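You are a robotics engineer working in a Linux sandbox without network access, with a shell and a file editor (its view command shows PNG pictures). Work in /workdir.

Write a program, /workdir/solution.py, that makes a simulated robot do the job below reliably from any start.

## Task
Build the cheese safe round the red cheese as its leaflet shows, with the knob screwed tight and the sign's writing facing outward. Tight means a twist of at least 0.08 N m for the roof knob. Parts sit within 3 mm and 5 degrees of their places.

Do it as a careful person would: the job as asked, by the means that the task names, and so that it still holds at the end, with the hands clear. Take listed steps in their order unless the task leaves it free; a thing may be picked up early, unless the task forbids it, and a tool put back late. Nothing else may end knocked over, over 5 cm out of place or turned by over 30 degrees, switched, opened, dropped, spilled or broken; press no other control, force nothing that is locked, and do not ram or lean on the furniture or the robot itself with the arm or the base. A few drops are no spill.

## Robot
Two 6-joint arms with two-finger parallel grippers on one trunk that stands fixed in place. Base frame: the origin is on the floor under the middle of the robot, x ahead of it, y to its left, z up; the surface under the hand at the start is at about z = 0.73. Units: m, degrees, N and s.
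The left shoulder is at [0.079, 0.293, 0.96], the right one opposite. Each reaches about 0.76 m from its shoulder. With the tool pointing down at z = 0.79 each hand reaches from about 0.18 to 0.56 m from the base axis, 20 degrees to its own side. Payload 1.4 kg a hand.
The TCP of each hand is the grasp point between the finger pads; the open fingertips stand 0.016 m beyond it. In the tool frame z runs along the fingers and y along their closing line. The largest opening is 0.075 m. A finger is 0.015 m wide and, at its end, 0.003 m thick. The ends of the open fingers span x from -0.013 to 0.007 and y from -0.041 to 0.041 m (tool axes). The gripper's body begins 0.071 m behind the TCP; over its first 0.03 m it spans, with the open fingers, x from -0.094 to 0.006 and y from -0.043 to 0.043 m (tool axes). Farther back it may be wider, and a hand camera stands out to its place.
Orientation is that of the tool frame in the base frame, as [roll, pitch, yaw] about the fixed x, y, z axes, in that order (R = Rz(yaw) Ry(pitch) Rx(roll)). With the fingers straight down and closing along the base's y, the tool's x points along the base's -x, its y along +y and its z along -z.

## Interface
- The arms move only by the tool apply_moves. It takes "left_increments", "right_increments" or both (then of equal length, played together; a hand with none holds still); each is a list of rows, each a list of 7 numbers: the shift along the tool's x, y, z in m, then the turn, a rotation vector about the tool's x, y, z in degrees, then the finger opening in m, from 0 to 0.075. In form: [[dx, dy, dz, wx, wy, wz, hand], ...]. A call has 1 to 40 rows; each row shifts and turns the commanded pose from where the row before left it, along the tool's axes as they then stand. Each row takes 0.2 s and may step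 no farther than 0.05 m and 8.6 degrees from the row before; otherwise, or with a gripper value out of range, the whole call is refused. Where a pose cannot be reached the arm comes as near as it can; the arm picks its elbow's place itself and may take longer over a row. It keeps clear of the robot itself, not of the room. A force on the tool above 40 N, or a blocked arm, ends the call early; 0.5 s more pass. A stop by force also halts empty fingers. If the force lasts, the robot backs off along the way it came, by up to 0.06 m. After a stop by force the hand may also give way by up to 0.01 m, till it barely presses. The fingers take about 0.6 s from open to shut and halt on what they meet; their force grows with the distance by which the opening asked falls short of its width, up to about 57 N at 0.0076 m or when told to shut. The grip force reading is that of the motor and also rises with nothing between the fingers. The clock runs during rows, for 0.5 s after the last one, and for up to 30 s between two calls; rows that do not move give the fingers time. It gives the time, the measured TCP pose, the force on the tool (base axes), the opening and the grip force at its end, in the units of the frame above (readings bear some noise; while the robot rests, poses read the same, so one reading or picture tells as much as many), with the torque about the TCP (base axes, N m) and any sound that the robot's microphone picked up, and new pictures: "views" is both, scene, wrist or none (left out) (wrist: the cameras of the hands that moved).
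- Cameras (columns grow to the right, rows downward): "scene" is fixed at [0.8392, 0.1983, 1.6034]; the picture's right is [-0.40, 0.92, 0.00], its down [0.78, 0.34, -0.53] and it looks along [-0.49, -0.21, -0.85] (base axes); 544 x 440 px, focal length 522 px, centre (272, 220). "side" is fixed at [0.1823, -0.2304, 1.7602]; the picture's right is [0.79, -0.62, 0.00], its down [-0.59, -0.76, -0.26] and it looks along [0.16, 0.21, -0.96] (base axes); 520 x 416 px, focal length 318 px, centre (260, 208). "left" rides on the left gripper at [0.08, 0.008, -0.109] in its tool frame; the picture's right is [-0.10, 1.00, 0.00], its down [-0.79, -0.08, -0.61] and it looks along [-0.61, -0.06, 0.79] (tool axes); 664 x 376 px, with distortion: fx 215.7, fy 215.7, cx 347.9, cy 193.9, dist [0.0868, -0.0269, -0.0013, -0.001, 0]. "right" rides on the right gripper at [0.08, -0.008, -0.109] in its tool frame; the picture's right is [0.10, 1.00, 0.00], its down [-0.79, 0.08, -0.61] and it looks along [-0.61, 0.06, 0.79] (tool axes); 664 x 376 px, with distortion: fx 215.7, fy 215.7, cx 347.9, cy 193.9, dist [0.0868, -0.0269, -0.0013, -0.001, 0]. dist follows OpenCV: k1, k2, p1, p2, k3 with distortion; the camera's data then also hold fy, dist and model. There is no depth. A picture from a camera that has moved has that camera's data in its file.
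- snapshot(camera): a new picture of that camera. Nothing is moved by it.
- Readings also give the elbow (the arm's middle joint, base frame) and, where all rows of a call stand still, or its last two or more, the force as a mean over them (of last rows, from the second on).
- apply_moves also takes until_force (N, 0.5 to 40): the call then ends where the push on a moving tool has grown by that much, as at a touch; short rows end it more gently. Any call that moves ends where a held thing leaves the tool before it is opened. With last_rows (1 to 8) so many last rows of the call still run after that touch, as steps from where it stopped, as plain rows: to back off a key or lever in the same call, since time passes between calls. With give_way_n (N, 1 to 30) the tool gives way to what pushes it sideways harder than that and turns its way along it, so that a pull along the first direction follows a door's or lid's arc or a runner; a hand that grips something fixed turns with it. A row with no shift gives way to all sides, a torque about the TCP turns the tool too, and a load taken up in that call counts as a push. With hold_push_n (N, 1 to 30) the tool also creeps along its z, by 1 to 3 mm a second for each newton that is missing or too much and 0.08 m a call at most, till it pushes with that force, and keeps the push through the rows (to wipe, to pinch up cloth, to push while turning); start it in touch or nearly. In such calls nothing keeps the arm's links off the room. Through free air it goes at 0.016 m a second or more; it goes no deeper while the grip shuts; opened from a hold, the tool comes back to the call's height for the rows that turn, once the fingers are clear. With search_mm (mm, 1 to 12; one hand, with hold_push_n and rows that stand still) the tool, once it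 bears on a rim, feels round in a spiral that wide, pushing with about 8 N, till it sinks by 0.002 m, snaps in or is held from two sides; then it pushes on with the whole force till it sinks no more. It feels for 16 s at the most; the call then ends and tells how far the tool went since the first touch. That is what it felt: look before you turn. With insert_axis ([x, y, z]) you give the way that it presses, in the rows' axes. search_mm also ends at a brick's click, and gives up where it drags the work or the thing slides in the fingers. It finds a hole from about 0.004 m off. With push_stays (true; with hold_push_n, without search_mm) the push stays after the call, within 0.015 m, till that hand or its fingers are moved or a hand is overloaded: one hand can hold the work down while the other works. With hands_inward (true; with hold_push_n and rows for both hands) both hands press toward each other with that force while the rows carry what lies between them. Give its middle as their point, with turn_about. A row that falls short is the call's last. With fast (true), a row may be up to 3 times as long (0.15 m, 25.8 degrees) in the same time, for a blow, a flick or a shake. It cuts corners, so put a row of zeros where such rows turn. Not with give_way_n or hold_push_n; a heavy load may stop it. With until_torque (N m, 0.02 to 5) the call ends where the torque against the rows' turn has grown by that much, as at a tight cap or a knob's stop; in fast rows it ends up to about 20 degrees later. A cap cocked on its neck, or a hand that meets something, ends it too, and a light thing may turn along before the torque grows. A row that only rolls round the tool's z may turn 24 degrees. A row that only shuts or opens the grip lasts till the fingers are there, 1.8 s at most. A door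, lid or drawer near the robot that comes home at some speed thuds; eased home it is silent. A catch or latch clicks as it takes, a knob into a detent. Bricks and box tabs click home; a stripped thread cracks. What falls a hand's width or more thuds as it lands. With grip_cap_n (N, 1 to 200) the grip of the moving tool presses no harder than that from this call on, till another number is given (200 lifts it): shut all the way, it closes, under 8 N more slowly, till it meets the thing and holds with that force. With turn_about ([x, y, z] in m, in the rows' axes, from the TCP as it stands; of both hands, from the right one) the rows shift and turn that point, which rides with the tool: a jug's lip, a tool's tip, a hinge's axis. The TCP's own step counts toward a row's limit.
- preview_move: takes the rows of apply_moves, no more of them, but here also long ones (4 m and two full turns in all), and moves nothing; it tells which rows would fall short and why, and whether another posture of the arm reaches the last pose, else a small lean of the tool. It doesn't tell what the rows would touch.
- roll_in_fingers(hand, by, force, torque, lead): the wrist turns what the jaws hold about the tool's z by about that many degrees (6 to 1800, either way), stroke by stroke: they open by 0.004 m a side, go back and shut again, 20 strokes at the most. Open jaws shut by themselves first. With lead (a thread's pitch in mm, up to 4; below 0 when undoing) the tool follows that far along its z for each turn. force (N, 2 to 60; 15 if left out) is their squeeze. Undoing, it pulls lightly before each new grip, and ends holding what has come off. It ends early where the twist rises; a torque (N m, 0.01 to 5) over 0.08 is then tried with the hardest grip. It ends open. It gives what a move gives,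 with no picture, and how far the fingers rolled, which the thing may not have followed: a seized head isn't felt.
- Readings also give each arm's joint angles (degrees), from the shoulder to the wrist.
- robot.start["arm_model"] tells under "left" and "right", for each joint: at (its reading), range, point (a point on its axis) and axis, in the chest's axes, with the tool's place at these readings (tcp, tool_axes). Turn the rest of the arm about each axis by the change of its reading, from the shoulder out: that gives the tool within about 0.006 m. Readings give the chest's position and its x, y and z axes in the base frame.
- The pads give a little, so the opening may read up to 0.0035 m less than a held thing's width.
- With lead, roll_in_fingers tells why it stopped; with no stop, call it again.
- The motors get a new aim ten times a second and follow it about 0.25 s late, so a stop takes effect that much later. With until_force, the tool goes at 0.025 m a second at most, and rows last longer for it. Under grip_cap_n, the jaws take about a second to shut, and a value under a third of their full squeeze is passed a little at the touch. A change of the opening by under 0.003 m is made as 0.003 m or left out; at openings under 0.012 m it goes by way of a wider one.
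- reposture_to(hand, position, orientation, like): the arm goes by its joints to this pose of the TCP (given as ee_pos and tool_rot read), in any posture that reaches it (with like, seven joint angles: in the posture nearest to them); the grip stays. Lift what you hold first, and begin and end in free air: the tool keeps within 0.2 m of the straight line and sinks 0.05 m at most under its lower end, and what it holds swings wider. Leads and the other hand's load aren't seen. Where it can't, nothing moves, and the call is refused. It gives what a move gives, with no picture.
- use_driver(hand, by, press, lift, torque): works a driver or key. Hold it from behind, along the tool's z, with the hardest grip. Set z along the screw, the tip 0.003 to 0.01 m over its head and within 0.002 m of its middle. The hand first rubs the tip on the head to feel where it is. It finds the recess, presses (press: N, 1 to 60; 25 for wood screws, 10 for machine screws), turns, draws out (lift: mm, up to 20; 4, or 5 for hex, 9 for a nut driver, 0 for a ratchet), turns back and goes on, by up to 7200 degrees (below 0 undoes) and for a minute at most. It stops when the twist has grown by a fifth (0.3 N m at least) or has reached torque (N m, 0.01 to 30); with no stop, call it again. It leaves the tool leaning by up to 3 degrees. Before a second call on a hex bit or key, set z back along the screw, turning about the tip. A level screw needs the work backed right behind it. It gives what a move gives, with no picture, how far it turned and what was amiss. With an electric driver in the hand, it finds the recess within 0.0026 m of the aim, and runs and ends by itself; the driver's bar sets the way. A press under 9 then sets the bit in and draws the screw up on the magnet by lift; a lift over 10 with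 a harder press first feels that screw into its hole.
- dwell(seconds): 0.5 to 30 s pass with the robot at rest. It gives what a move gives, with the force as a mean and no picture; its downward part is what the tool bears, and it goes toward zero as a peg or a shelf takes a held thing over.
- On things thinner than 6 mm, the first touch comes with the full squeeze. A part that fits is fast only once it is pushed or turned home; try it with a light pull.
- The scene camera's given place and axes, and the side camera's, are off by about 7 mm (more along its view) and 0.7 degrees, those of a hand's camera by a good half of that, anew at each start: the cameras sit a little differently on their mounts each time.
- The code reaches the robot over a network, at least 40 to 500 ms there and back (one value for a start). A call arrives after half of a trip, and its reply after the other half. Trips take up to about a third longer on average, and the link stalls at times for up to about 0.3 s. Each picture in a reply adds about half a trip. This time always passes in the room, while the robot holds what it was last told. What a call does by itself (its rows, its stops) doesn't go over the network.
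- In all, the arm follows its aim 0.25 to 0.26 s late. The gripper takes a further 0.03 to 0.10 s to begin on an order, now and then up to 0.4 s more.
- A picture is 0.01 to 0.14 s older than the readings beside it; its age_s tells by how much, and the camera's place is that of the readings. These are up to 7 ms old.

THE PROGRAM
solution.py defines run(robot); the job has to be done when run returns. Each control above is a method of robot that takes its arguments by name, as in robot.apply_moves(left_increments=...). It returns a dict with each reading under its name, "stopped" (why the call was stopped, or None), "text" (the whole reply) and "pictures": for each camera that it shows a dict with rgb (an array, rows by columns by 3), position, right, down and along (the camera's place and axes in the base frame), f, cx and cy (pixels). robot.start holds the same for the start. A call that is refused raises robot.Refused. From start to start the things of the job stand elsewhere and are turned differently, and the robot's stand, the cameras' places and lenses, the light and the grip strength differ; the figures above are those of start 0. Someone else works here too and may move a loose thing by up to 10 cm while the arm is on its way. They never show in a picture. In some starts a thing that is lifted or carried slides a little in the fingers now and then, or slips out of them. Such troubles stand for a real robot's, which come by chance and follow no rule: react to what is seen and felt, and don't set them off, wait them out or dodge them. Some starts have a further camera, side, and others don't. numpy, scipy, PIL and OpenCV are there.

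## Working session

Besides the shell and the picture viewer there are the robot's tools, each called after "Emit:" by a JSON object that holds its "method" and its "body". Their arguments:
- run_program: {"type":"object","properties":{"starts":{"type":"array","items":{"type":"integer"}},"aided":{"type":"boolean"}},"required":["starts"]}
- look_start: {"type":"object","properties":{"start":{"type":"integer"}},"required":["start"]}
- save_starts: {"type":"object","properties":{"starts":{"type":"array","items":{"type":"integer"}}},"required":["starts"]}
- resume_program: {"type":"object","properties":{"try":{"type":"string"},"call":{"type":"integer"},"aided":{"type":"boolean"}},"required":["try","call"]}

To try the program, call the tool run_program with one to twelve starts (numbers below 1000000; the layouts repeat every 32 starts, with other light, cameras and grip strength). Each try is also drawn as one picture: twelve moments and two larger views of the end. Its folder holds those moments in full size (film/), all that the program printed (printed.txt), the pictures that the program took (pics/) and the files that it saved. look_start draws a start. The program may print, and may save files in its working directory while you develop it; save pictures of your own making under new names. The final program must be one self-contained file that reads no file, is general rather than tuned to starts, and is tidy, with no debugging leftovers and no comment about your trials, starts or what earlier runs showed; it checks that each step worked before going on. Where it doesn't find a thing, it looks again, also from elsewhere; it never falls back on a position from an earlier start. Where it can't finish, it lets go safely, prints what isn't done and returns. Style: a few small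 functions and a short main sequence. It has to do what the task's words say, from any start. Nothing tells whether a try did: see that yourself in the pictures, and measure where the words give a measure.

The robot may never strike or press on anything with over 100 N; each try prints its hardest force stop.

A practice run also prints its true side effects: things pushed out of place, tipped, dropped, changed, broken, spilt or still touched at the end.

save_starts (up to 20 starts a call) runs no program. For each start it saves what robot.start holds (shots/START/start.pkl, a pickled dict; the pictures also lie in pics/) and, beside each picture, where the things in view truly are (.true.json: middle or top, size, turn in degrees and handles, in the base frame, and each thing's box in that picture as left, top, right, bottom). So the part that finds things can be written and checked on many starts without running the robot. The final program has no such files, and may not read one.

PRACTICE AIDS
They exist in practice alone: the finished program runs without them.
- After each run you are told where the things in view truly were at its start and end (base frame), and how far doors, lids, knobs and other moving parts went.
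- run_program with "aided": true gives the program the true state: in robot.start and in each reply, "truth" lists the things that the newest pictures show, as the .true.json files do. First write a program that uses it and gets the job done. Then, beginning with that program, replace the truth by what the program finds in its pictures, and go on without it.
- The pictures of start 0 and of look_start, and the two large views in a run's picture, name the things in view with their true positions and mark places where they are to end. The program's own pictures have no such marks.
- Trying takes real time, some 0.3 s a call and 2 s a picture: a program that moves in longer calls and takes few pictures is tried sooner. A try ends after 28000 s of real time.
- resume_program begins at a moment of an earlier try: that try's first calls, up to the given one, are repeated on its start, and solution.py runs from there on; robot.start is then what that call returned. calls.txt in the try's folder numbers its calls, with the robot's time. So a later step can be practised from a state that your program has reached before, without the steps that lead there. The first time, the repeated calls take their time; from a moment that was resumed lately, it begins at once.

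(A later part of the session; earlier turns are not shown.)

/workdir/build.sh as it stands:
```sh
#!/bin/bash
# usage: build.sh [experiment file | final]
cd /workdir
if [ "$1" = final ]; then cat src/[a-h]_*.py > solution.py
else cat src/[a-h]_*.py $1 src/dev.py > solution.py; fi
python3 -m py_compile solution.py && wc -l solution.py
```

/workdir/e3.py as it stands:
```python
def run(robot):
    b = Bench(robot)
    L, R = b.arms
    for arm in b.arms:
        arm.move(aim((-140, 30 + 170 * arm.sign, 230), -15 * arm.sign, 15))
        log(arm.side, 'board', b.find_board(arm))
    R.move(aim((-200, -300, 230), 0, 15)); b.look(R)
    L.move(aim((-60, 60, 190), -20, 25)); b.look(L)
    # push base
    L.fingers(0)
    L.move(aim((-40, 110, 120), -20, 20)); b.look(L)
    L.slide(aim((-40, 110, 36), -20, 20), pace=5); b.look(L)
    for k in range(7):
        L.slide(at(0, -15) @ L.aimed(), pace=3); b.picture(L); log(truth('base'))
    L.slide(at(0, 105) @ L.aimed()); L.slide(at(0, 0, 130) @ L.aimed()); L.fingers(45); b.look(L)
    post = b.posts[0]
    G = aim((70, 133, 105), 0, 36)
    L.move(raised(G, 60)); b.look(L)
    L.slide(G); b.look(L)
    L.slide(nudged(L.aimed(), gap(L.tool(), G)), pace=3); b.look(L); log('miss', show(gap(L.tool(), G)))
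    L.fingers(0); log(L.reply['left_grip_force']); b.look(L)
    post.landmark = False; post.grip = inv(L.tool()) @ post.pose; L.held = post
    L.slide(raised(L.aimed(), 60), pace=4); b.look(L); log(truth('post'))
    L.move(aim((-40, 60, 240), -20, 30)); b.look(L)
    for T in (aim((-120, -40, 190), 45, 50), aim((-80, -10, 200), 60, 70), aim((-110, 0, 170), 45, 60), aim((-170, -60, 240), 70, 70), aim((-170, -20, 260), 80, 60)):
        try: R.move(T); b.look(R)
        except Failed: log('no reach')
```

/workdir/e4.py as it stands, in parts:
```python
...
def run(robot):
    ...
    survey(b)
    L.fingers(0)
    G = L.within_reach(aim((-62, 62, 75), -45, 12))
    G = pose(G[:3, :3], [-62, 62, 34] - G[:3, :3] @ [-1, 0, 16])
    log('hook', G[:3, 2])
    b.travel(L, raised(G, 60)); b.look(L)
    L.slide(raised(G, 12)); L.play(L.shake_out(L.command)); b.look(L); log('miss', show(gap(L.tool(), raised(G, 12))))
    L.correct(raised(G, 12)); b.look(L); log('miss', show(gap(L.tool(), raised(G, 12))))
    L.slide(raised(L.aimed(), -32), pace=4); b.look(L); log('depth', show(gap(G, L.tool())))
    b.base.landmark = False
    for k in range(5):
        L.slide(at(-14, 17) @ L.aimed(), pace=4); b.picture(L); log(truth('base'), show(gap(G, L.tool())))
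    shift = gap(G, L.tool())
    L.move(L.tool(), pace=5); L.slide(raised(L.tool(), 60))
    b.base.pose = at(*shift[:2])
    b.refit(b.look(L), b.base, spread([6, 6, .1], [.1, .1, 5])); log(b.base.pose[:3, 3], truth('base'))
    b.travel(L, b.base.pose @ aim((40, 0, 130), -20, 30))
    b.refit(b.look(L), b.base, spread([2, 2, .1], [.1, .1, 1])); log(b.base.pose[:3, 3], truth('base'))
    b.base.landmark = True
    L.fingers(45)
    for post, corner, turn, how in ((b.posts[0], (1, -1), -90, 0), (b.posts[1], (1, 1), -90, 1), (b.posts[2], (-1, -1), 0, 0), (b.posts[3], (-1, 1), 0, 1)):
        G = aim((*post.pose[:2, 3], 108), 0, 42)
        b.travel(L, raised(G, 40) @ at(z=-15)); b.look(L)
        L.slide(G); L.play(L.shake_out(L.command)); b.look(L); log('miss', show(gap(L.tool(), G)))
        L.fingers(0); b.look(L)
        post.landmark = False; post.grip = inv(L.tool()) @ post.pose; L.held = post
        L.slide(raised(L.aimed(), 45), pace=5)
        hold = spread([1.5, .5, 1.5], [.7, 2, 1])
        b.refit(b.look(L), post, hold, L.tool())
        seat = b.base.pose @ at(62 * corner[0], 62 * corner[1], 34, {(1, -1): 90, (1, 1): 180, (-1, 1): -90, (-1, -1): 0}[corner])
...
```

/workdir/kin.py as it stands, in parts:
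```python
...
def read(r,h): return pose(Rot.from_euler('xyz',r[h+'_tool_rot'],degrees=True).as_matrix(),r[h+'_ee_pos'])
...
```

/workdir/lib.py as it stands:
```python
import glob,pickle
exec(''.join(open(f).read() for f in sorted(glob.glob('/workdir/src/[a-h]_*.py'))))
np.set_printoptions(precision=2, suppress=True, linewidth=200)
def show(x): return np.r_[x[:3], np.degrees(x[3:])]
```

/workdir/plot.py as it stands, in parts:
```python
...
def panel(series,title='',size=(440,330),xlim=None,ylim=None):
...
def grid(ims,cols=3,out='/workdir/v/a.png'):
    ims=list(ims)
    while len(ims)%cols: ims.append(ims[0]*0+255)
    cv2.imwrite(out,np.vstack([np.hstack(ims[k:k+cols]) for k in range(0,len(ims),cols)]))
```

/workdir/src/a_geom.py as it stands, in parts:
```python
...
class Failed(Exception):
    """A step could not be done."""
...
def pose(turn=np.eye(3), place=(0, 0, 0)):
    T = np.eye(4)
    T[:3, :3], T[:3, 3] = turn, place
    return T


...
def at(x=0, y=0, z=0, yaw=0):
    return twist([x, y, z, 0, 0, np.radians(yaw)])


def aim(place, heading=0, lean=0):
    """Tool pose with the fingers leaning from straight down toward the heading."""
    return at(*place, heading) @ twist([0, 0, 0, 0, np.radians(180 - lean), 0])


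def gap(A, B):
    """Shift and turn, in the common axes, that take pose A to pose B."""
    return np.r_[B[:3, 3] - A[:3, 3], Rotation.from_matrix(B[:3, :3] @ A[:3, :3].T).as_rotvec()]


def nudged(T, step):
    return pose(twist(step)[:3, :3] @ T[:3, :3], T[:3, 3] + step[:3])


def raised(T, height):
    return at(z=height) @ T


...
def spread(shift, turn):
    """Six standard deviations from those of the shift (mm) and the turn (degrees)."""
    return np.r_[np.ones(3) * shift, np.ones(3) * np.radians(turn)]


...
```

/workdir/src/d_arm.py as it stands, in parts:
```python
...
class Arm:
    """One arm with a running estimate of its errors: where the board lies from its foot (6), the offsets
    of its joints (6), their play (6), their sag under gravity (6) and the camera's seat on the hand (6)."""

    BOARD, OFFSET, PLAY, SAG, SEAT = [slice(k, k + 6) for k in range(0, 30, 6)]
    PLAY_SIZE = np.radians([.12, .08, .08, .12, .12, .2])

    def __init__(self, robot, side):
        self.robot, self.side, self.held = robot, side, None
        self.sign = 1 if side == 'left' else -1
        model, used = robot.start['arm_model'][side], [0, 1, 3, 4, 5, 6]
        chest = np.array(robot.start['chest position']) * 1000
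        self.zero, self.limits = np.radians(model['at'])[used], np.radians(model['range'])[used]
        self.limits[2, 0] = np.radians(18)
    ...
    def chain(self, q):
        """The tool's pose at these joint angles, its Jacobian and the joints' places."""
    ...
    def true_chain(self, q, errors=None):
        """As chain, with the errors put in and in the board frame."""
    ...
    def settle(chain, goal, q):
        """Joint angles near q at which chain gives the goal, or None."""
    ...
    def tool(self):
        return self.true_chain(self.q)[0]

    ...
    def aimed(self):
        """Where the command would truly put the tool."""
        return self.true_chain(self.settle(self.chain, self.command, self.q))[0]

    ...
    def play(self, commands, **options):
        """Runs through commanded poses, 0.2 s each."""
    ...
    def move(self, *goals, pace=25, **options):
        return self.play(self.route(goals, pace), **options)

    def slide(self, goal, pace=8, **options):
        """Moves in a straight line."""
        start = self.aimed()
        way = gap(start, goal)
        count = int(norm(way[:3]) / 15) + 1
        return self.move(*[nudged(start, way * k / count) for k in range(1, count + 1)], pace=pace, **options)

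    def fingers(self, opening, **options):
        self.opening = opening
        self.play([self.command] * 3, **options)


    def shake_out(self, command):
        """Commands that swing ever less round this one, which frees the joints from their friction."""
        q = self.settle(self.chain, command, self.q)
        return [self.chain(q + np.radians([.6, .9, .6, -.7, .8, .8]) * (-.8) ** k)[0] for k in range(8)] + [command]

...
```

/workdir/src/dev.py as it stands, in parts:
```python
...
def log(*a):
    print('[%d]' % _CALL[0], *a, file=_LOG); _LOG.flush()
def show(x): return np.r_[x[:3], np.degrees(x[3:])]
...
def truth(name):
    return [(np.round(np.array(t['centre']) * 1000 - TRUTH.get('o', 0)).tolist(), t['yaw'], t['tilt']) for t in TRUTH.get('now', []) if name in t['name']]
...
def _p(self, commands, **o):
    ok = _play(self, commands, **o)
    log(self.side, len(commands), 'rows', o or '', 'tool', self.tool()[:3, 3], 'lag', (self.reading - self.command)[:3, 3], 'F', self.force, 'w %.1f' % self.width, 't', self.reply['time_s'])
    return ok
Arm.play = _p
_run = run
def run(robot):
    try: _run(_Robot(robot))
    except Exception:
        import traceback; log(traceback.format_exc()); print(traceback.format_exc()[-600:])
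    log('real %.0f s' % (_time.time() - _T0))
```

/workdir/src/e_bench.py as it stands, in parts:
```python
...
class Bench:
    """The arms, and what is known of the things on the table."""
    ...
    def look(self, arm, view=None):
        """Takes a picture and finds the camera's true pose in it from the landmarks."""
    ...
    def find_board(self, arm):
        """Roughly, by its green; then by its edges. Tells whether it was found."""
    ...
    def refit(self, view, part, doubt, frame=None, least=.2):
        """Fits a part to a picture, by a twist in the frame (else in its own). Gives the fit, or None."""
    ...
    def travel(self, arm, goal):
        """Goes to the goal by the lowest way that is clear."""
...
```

```bash
cd /workdir; python3 - <<'EOF'
s=open('src/dev.py').read()
s=s.replace("    return ok\n","""    _REC.append((self.side, self.q, self.settle(self.chain, self.command, self.q), self.force, self.reply[self.side + '_moment'], _CALL[0], self.errors, self.width, self.reply[self.side + '_grip_force']))
    return ok
_REC = []
""")
s=s.replace("    log('real","    _pickle.dump(_REC, open('rec.pkl', 'wb'))\n    log('real")
open('src/dev.py','w').write(s)
s=open('e4.py').read()
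s=s.replace("range(5):\n        L.slide(at(-14","range(7):\n        L.slide(at(-14").replace("108), 0, 42)","108), 0, 50 if corner == (1, -1) else 42)").replace("raised(L.aimed(), -32)","raised(L.aimed(), -38)")
open('e4.py','w').write(s)
EOF
./build.sh e4.py; cat > lg.sh <<'EOF'
#!/bin/bash
# lg.sh runprefix [grep -v pattern] : short log
grep -v "picture\| look m${2:+\\|$2}" /workdir/runs/$1*/dev.log -h | cut -c1-${W:-230}
EOF
chmod +x lg.sh
```

```text
791 solution.py
```

Emit:
{"method": "run_program", "body": {"starts": [7], "aided": true}}

```text
start 7: the program ran to its end; ended at 81 s after 50 calls; force stops 0; side effects: safe post3 is still touched; picture: runs/013_start7/film.png
truly, at the start (base frame, m): corner post middle [0.605, 0.285, 0.802], turned -90.0 degrees; corner post middle [0.605, 0.227, 0.802], turned 0.0 degrees; corner post middle [0.605, 0.169, 0.802], turned -90.0 degrees; corner post middle [0.605, 0.111, 0.802], turned -180.0 degrees; fly screen middle [0.365, 0.23, 0.79], turned -90.0 degrees; fly screen middle [0.411, 0.23, 0.79], turned -90.0 degrees; fly screen middle [0.457, 0.23, 0.79], turned -90.0 degrees; fly screen middle [0.503, 0.23, 0.79], turned -90.0 degrees; cheese dish middle [0.39, -0.175, 0.75], turned -90.0 degrees; waxed cheese truckle middle [0.366, -0.322, 0.761], turned 6.0 degrees; cheese safe roof middle [0.565, -0.24, 0.763], turned -90.0 degrees; slate sign middle [0.36, 0.095, 0.765], turned -90.0 degrees; roof knob middle [0.329, -0.098, 0.755], turned 20.0 degrees; green work board middle [0.49, -0.01, 0.745], turned -90.0 degrees; cheese safe base middle [0.525, -0.022, 0.754], turned -90.0 degrees
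truly, at the end (base frame, m): corner post middle [0.605, 0.285, 0.802], turned -90.0 degrees; corner post middle [0.605, 0.227, 0.802], turned 0.0 degrees; corner post middle [0.605, 0.169, 0.802], turned -90.0 degrees; corner post middle [0.56, -0.041, 0.827], turned 90.0 degrees; fly screen middle [0.37, 0.232, 0.79], turned -90.0 degrees; fly screen middle [0.411, 0.23, 0.79], turned -90.0 degrees; fly screen middle [0.457, 0.23, 0.79], turned -90.0 degrees; fly screen middle [0.503, 0.23, 0.79], turned -90.0 degrees; cheese dish middle [0.39, -0.175, 0.75], turned -90.0 degrees; waxed cheese truckle middle [0.366, -0.322, 0.761], turned 6.0 degrees; cheese safe roof middle [0.565, -0.24, 0.763], turned -90.0 degrees; slate sign middle [0.36, 0.095, 0.765], turned -90.0 degrees; roof knob middle [0.329, -0.098, 0.755], turned 20.0 degrees; cheese safe base middle [0.49, 0.02, 0.754], turned -91.0 degrees; green work board middle [0.49, -0.01, 0.745], turned -90.0 degrees; cheese safe leaflet middle [0.808, -0.038, 0.863], turned -96.0 degrees
Traceback (most recent call last):
  File "solution.py", line 787, in run
    try: _run(_Robot(robot))
         ~~~~^^^^^^^^^^^^^^^
  File "solution.py", line 710, in run
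    L.correct(raised(seat, 25) @ inv(post.grip))
    ~~~~~~~~~^^^^^^^^^^^^^^^^^^^^^^^^^^^^^^^^^^^
  File "solution.py", line 551, in correct
    self.play(self.shake_out(self.route([aim_at], 25)[-1]))
                             ~~~~~~~~~~^^^^^^^^^^^^^^
  File "solution.py", line 521, in route
    raise Failed('the %s arm cannot reach' % self.side)
<run_path>.Failed: the left arm cannot reach
```

```bash
cd /workdir; ./lg.sh 013 | tail -n +26
```

```text
[23] left 6 rows  tool [-81.91  95.1   42.78] lag [ 40.2  -39.59  21.13] F [ 5.8 -6.1  2.1] w 0.0 t 35.4
[24] [([-28.0, 24.0, 24.0], -92.0, 0)] [-16.87  30.06  -6.66  -7.39  -8.71  -1.53]
[25] left 6 rows  tool [-98.78 111.69  44.72] lag [ 37.45 -39.93  23.09] F [ 4.5 -7.1  5. ] w 0.0 t 37.6
[26] [([-43.0, 40.0, 24.0], -91.0, 0)] [-33.74  46.65  -4.72  -7.09  -8.11  -0.42]
[27] left 6 rows  tool [-103.47  116.37   54.44] lag [ 47.07 -52.44  32.93] F [  6.6 -13.3   8.9] w 0.0 t 39.9
[28] [([-45.0, 42.0, 24.0], -91.0, 0)] [-38.42  51.32   5.    -8.33 -10.5   -0.52]
[29] left 6 rows  tool [-104.7   121.07   65.78] lag [ 60.2  -64.95  44.34] F [  5.9 -15.8  11.9] w 0.0 t 42.2
[30] [([-45.0, 42.0, 24.0], -91.0, 0)] [-39.66  56.03  16.33 -10.61 -13.02  -0.27]
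[31] left 20 rows  tool [-106.66  124.43   62.3 ] lag [-2.02  3.42 -3.5 ] F [-0.1  0.6 -1. ] w 0.0 t 47.2
[32] left 8 rows  tool [-108.84  124.91  117.86] lag [-2.21  0.55 -4.43] F [-0.3 -0.7 -0.9] w 0.0 t 49.5
[33]    fit 15 refit:base m 0.30 n 479 s 2.7 [  5.01 -15.08   0.    -0.02   0.02  -0.54] sd [0.15 0.2  0.09 0.08 0.08 0.1 ]
[33] [-34.65  40.95   0.  ] [([-45.0, 42.0, 24.0], -91.0, 0)]
[34] left 9 rows  tool [  5.39  42.36 131.67] lag [0.03 1.82 1.1 ] F [-10.5   6.4  -0.8] w 0.0 t 52.9
[35]    fit 16 refit:base m 0.40 n 166 s 0.2 [-0.12  0.15 -0.    0.01  0.01 -0.17] sd [0.2  0.15 0.09 0.09 0.09 0.15]
[35] [-34.77  41.1    0.  ] [([-45.0, 42.0, 24.0], -91.0, 0)]
[36] left 3 rows  tool [  7.61  41.61 131.47] lag [1.63 1.32 0.4 ] F [-0.3  0.6  0. ] w 44.8 t 54.9
[37] left 10 rows  tool [ 57.96 131.75 162.48] lag [-0.26 -1.35  5.19] F [ 1.9 -0.6  2.5] w 44.8 t 57.8
[39] left 8 rows  tool [ 69.25 131.73 109.04] lag [-0.8 -1.6  1. ] F [-2.2  0.2  1. ] w 44.8 t 60.6
[40] left 9 rows  tool [ 69.62 132.11 107.44] lag [-0.52 -1.38 -0.59] F [0.3 0.1 0. ] w 44.8 t 63.1
[41] miss [-0.07 -0.92  1.22 -0.04 -0.24 -0.35]
[42] left 3 rows  tool [ 70.18 134.91 106.88] lag [-0.42 -0.38 -0.59] F [ 1.2 -0.2  0.5] w 23.2 t 65.2
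[44] left 12 rows  tool [ 66.23 134.97 143.75] lag [-3.87  0.39 -8.88] F [-5.5  2.9 -2. ] w 23.2 t 69.0
[45]    fit 20 refit:post m 0.33 n 160 s 2.1 [-0.5   0.92  0.07  0.63  0.47 -0.08] sd [0.52 0.19 0.63 0.53 0.68 0.48]
[46] left 21 rows  tool [ 26.67 -20.86 138.29] lag [-0.37 -0.    0.3 ] F [ 1.   0.  -0.9] w 23.2 t 75.0
[47] left 9 rows  tool [ 27.1  -21.05 138.19] lag [-0.01 -0.19  0.24] F [-1.5  0.5  0.1] w 23.2 t 77.5
[48]    fit 21 refit:post m 0.33 n 154 s 0.5 [-0.04 -0.03  0.37 -0.05  0.07 -0.04] sd [0.39 0.14 0.48 0.3  0.49 0.26]
[48] miss [-1.7   0.16 -0.98 -0.04  0.19 -0.23]
[49] left 9 rows  tool [ 25.28 -20.42 132.92] lag [-1.27 -0.08 -4.3 ] F [ 7.4 -3.9 -2.3] w 23.2 t 80.5
[50]    fit 22 refit:post m 0.32 n 159 s 0.6 [-0.15 -0.02 -0.03 -0.03 -0.59  0.03] sd [0.43 0.14 0.48 0.3  0.48 0.27]
[50] miss [ 1.65 -0.4   5.36  0.37 -0.38  0.01]
[50] Traceback (most recent call last):
  File "solution.py", line 787, in run
    try: _run(_Robot(robot))
         ~~~~^^^^^^^^^^^^^^^
  File "solution.py", line 710, in run
    L.correct(raised(seat, 25) @ inv(post.grip))
    ~~~~~~~~~^^^^^^^^^^^^^^^^^^^^^^^^^^^^^^^^^^^
  File "solution.py", line 551, in correct
    self.play(self.shake_out(self.route([aim_at], 25)[-1]))
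                             ~~~~~~~~~~^^^^^^^^^^^^^^
  File "solution.py", line 521, in route
    raise Failed('the %s arm cannot reach' % self.side)
<run_path>.Failed: the left arm cannot reach

[50] real 83 s
```

```bash
cd /workdir; cat > t8.py <<'EOF'
from lib import *
from plot import *
import sys
class R:
    def __init__(s,st): s.start=st
st=pickle.load(open('shots/7/start.pkl','rb'))
A={h:Arm(R(st),h) for h in('left','right')}
X=[];Y=[]
for f in sys.argv[1:]:
  for side,q,qc,F,M,*_ in pickle.load(open(f+'/rec.pkl','rb')):
    if qc is None: continue
    J=A[side].chain(q)[1]; X.append(np.degrees(q-qc)); Y.append(J.T@np.r_[F/1000,M])
X=np.array(X);Y=np.array(Y)
grid([panel([(X[:,j],Y[:,j],0)],'J%d Nm vs deg'%(j+1)) for j in range(6)])
print(np.degrees((X*Y).sum(0)/(X*X).sum(0)))
EOF
python3 t8.py runs/013_start7
```

```text
[70.18 88.15 71.6  12.37 10.25  9.22]
```

View /workdir/v/a.png

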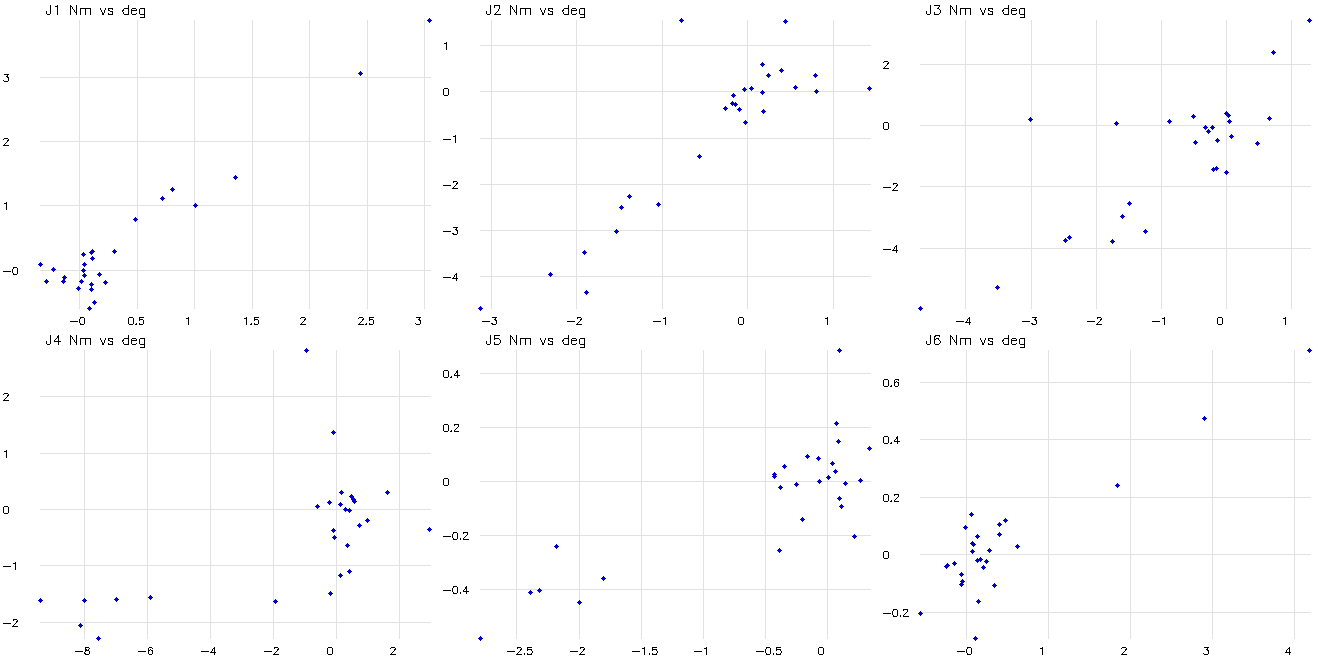

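```bash
cd /workdir; python3 - <<'EOF'
s=open('src/d_arm.py').read()
s=s.replace("""    PLAY_SIZE =""","""    STIFFNESS = np.array([80, 80, 80, 10, 10, 10]) * 1000
    PLAY_SIZE =""")
s+='''
    def pressing(self, goal, force, point):
        """The command under which the tool stays at the goal while it pushes with this force at that point."""
        q = self.settle(self.true_chain, goal, self.q)
        if q is None:
            raise Failed('the %s arm cannot reach' % self.side)
        q = q + self.true_chain(q)[1].T @ np.r_[force, np.cross(point - goal[:3, 3], force)] / self.STIFFNESS
        return self.chain(np.clip(q, *(self.limits + np.radians([1, -1])).T))[0]


def line(start, end, pace):
    """Poses from start (left out) to end, at most pace mm apart."""
    way = gap(start, end)
    count = int(max(norm(way[:3]), 150 * norm(way[3:])) / pace) + 1
    return [nudged(start, way * k / count) for k in range(1, count + 1)]
'''
open('src/d_arm.py','w').write(s)
EOF
cat > e5.py <<'EOF'

def survey(b):
    for arm in b.arms:
        arm.move(aim((-140, 30 + 170 * arm.sign, 230), -15 * arm.sign, 15))
        log(arm.side, 'board', b.find_board(arm))
    b.right.move(aim((-200, -300, 230), 0, 15)); b.look(b.right)

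def run(robot):
    b = Bench(robot)
    L, R = b.arms
    survey(b)
    b.travel(L, aim((0, 0, 150), -20, 35)); b.look(L)
    L.fingers(45)
    rng = np.random.default_rng(1)
    for post, corner in ((b.posts[0], (1, 1)),):
        G = aim((*post.pose[:2, 3], 108), 0, 38)
        b.travel(L, raised(G, 45)); b.look(L)
        L.slide(G); L.play(L.shake_out(L.command)); b.look(L); log('miss', show(gap(L.tool(), G)))
        L.fingers(0); b.look(L)
        post.landmark = False; post.grip = inv(L.tool()) @ post.pose; L.held = post
        L.slide(raised(L.aimed(), 45), pace=5)
        hold = spread([1.5, .5, 1.5], [.7, 2, 1])
        b.refit(b.look(L), post, hold, L.tool())
        seat = b.base.pose @ at(62 * corner[0], 62 * corner[1], 34, {(1, -1): 90, (1, 1): 180, (-1, 1): -90, (-1, -1): 0}[corner])
        b.travel(L, raised(seat, 25) @ inv(post.grip)); L.play(L.shake_out(L.command))
        b.travel(R, aim((20, -90, 110), 70, 50))
        offset = np.zeros(6); tip = at(z=-15)
        for k in range(36):
            if k % 6 == 0:
                b.refit(b.look(L), post, hold / 2, L.tool())
                b.refit(b.look(R), post, hold / 2, L.tool())
            jit = np.r_[rng.normal(0, .4, 2), 0, 0, 0, 0] if k < 30 else np.r_[rng.choice([-1.5, 1.5], 2), 0, 0, 0, 0]
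            T = nudged(seat, offset + jit); goal = T @ inv(tip) @ inv(post.grip)
            top = L.pressing(raised(goal, 11), np.zeros(3), T[:3, 3]); low = L.pressing(raised(goal, -3), np.zeros(3), T[:3, 3])
            end = L.pressing(raised(goal, -3), [0, 0, -2.5], T[:3, 3])
            L.play(line(L.command, low, 8) + line(low, top, 8) + L.shake_out(top) + line(top, low, 3) + line(low, end, 4))
            miss = gap(nudged(seat, jit), post.pose @ tip)
            log('hop', k, show(gap(seat, post.pose @ tip)), 'offset', show(offset))
            if k >= 30:
                L.play([L.command] * 5, hold_push_n=8, search_mm=4, insert_axis=(L.tool()[:3, :3].T @ [0, 0, -1]).tolist())
                log('search', show(gap(seat, post.pose @ tip)), truth('post')[-1:])
                b.refit(b.look(L), post, hold, L.tool())
                L.slide(raised(L.tool(), 25))
            elif miss[2] > -1.5:
                offset -= .5 * miss * [1, 1, 0, 1, 1, 1]
EOF
./build.sh e5.py
```

```text
792 solution.py
```

Emit:
{"method": "run_program", "body": {"starts": [0,21], "aided": true}}

```text
start 0: the program ran to its end; ended at 348 s after 87 calls; force stops 0; side effects: safe post3 is still touched; picture: runs/014_start0/film.png
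truly, at the start (base frame, m): corner post middle [0.555, 0.285, 0.802], turned -90.0 degrees; corner post middle [0.555, 0.227, 0.802], turned 0.0 degrees; corner post middle [0.555, 0.169, 0.802], turned -90.0 degrees; corner post middle [0.555, 0.111, 0.802], turned -180.0 degrees; fly screen middle [0.315, 0.23, 0.79], turned -90.0 degrees; fly screen middle [0.361, 0.23, 0.79], turned -90.0 degrees; fly screen middle [0.407, 0.23, 0.79], turned -90.0 degrees; fly screen middle [0.453, 0.23, 0.79], turned -90.0 degrees; cheese dish middle [0.34, -0.175, 0.75], turned -90.0 degrees; waxed cheese truckle middle [0.341, -0.38, 0.751], turned -114.0 degrees; cheese safe roof middle [0.515, -0.24, 0.763], turned -90.0 degrees; slate sign middle [0.31, 0.095, 0.765], turned -90.0 degrees; roof knob middle [0.285, -0.022, 0.755], turned 103.0 degrees; cheese safe base middle [0.475, -0.022, 0.754], turned -90.0 degrees; green work board middle [0.44, -0.01, 0.745], turned -90.0 degrees; cheese safe leaflet middle [0.725, 0.049, 0.863], turned -91.0 degrees
truly, at the end (base frame, m): corner post middle [0.555, 0.285, 0.802], turned -90.0 degrees; corner post middle [0.555, 0.227, 0.802], turned 0.0 degrees; corner post middle [0.555, 0.169, 0.802], turned -90.0 degrees; corner post middle [0.518, 0.046, 0.809], turned -179.0 degrees; fly screen middle [0.315, 0.23, 0.79], turned -90.0 degrees; fly screen middle [0.361, 0.23, 0.79], turned -90.0 degrees; fly screen middle [0.407, 0.23, 0.79], turned -90.0 degrees; fly screen middle [0.453, 0.23, 0.79], turned -90.0 degrees; cheese dish middle [0.34, -0.175, 0.75], turned -90.0 degrees; waxed cheese truckle middle [0.341, -0.38, 0.751], turned -114.0 degrees; cheese safe roof middle [0.515, -0.24, 0.763], turned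 -90.0 degrees; slate sign middle [0.31, 0.095, 0.765], turned -90.0 degrees; roof knob middle [0.285, -0.022, 0.755], turned 103.0 degrees; cheese safe base middle [0.452, -0.021, 0.754], turned -85.0 degrees; green work board middle [0.44, -0.01, 0.745], turned -90.0 degrees; cheese safe leaflet middle [0.725, 0.049, 0.863], turned -91.0 degrees

start 21: the program ran to its end; ended at 356 s after 87 calls; force stops 0; side effects: safe post3 is still touched; picture: runs/014_start21/film.png
truly, at the start (base frame, m): corner post middle [0.555, 0.335, 0.802], turned -90.0 degrees; corner post middle [0.555, 0.277, 0.802], turned 0.0 degrees; corner post middle [0.555, 0.219, 0.802], turned -90.0 degrees; corner post middle [0.555, 0.161, 0.802], turned -180.0 degrees; fly screen middle [0.315, 0.28, 0.79], turned -90.0 degrees; fly screen middle [0.361, 0.28, 0.79], turned -90.0 degrees; fly screen middle [0.407, 0.28, 0.79], turned -90.0 degrees; fly screen middle [0.453, 0.28, 0.79], turned -90.0 degrees; cheese dish middle [0.34, -0.125, 0.75], turned -90.0 degrees; waxed cheese truckle middle [0.351, -0.331, 0.751], turned -100.0 degrees; cheese safe roof middle [0.515, -0.19, 0.763], turned -90.0 degrees; slate sign middle [0.31, 0.145, 0.765], turned -90.0 degrees; roof knob middle [0.318, -0.024, 0.755], turned -90.0 degrees; cheese safe base middle [0.475, 0.028, 0.754], turned -90.0 degrees; green work board middle [0.44, 0.04, 0.745], turned -90.0 degrees
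truly, at the end (base frame, m): corner post middle [0.555, 0.335, 0.802], turned -90.0 degrees; corner post middle [0.555, 0.277, 0.802], turned 0.0 degrees; corner post middle [0.555, 0.219, 0.802], turned -90.0 degrees; corner post middle [0.526, 0.102, 0.809], turned -179.0 degrees; fly screen middle [0.315, 0.28, 0.79], turned -90.0 degrees; fly screen middle [0.361, 0.28, 0.79], turned -90.0 degrees; fly screen middle [0.407, 0.28, 0.79], turned -90.0 degrees; fly screen middle [0.453, 0.28, 0.79], turned -90.0 degrees; cheese dish middle [0.34, -0.125, 0.75], turned -90.0 degrees; waxed cheese truckle middle [0.351, -0.331, 0.751], turned -100.0 degrees; cheese safe roof middle [0.515, -0.19, 0.763], turned -90.0 degrees; slate sign middle [0.31, 0.145, 0.765], turned -90.0 degrees; roof knob middle [0.318, -0.024, 0.755], turned -90.0 degrees; cheese safe base middle [0.455, 0.036, 0.754], turned -85.0 degrees; green work board middle [0.44, 0.04, 0.745], turned -90.0 degrees; cheese safe leaflet middle [0.776, 0.005, 0.863], turned -76.0 degrees
```

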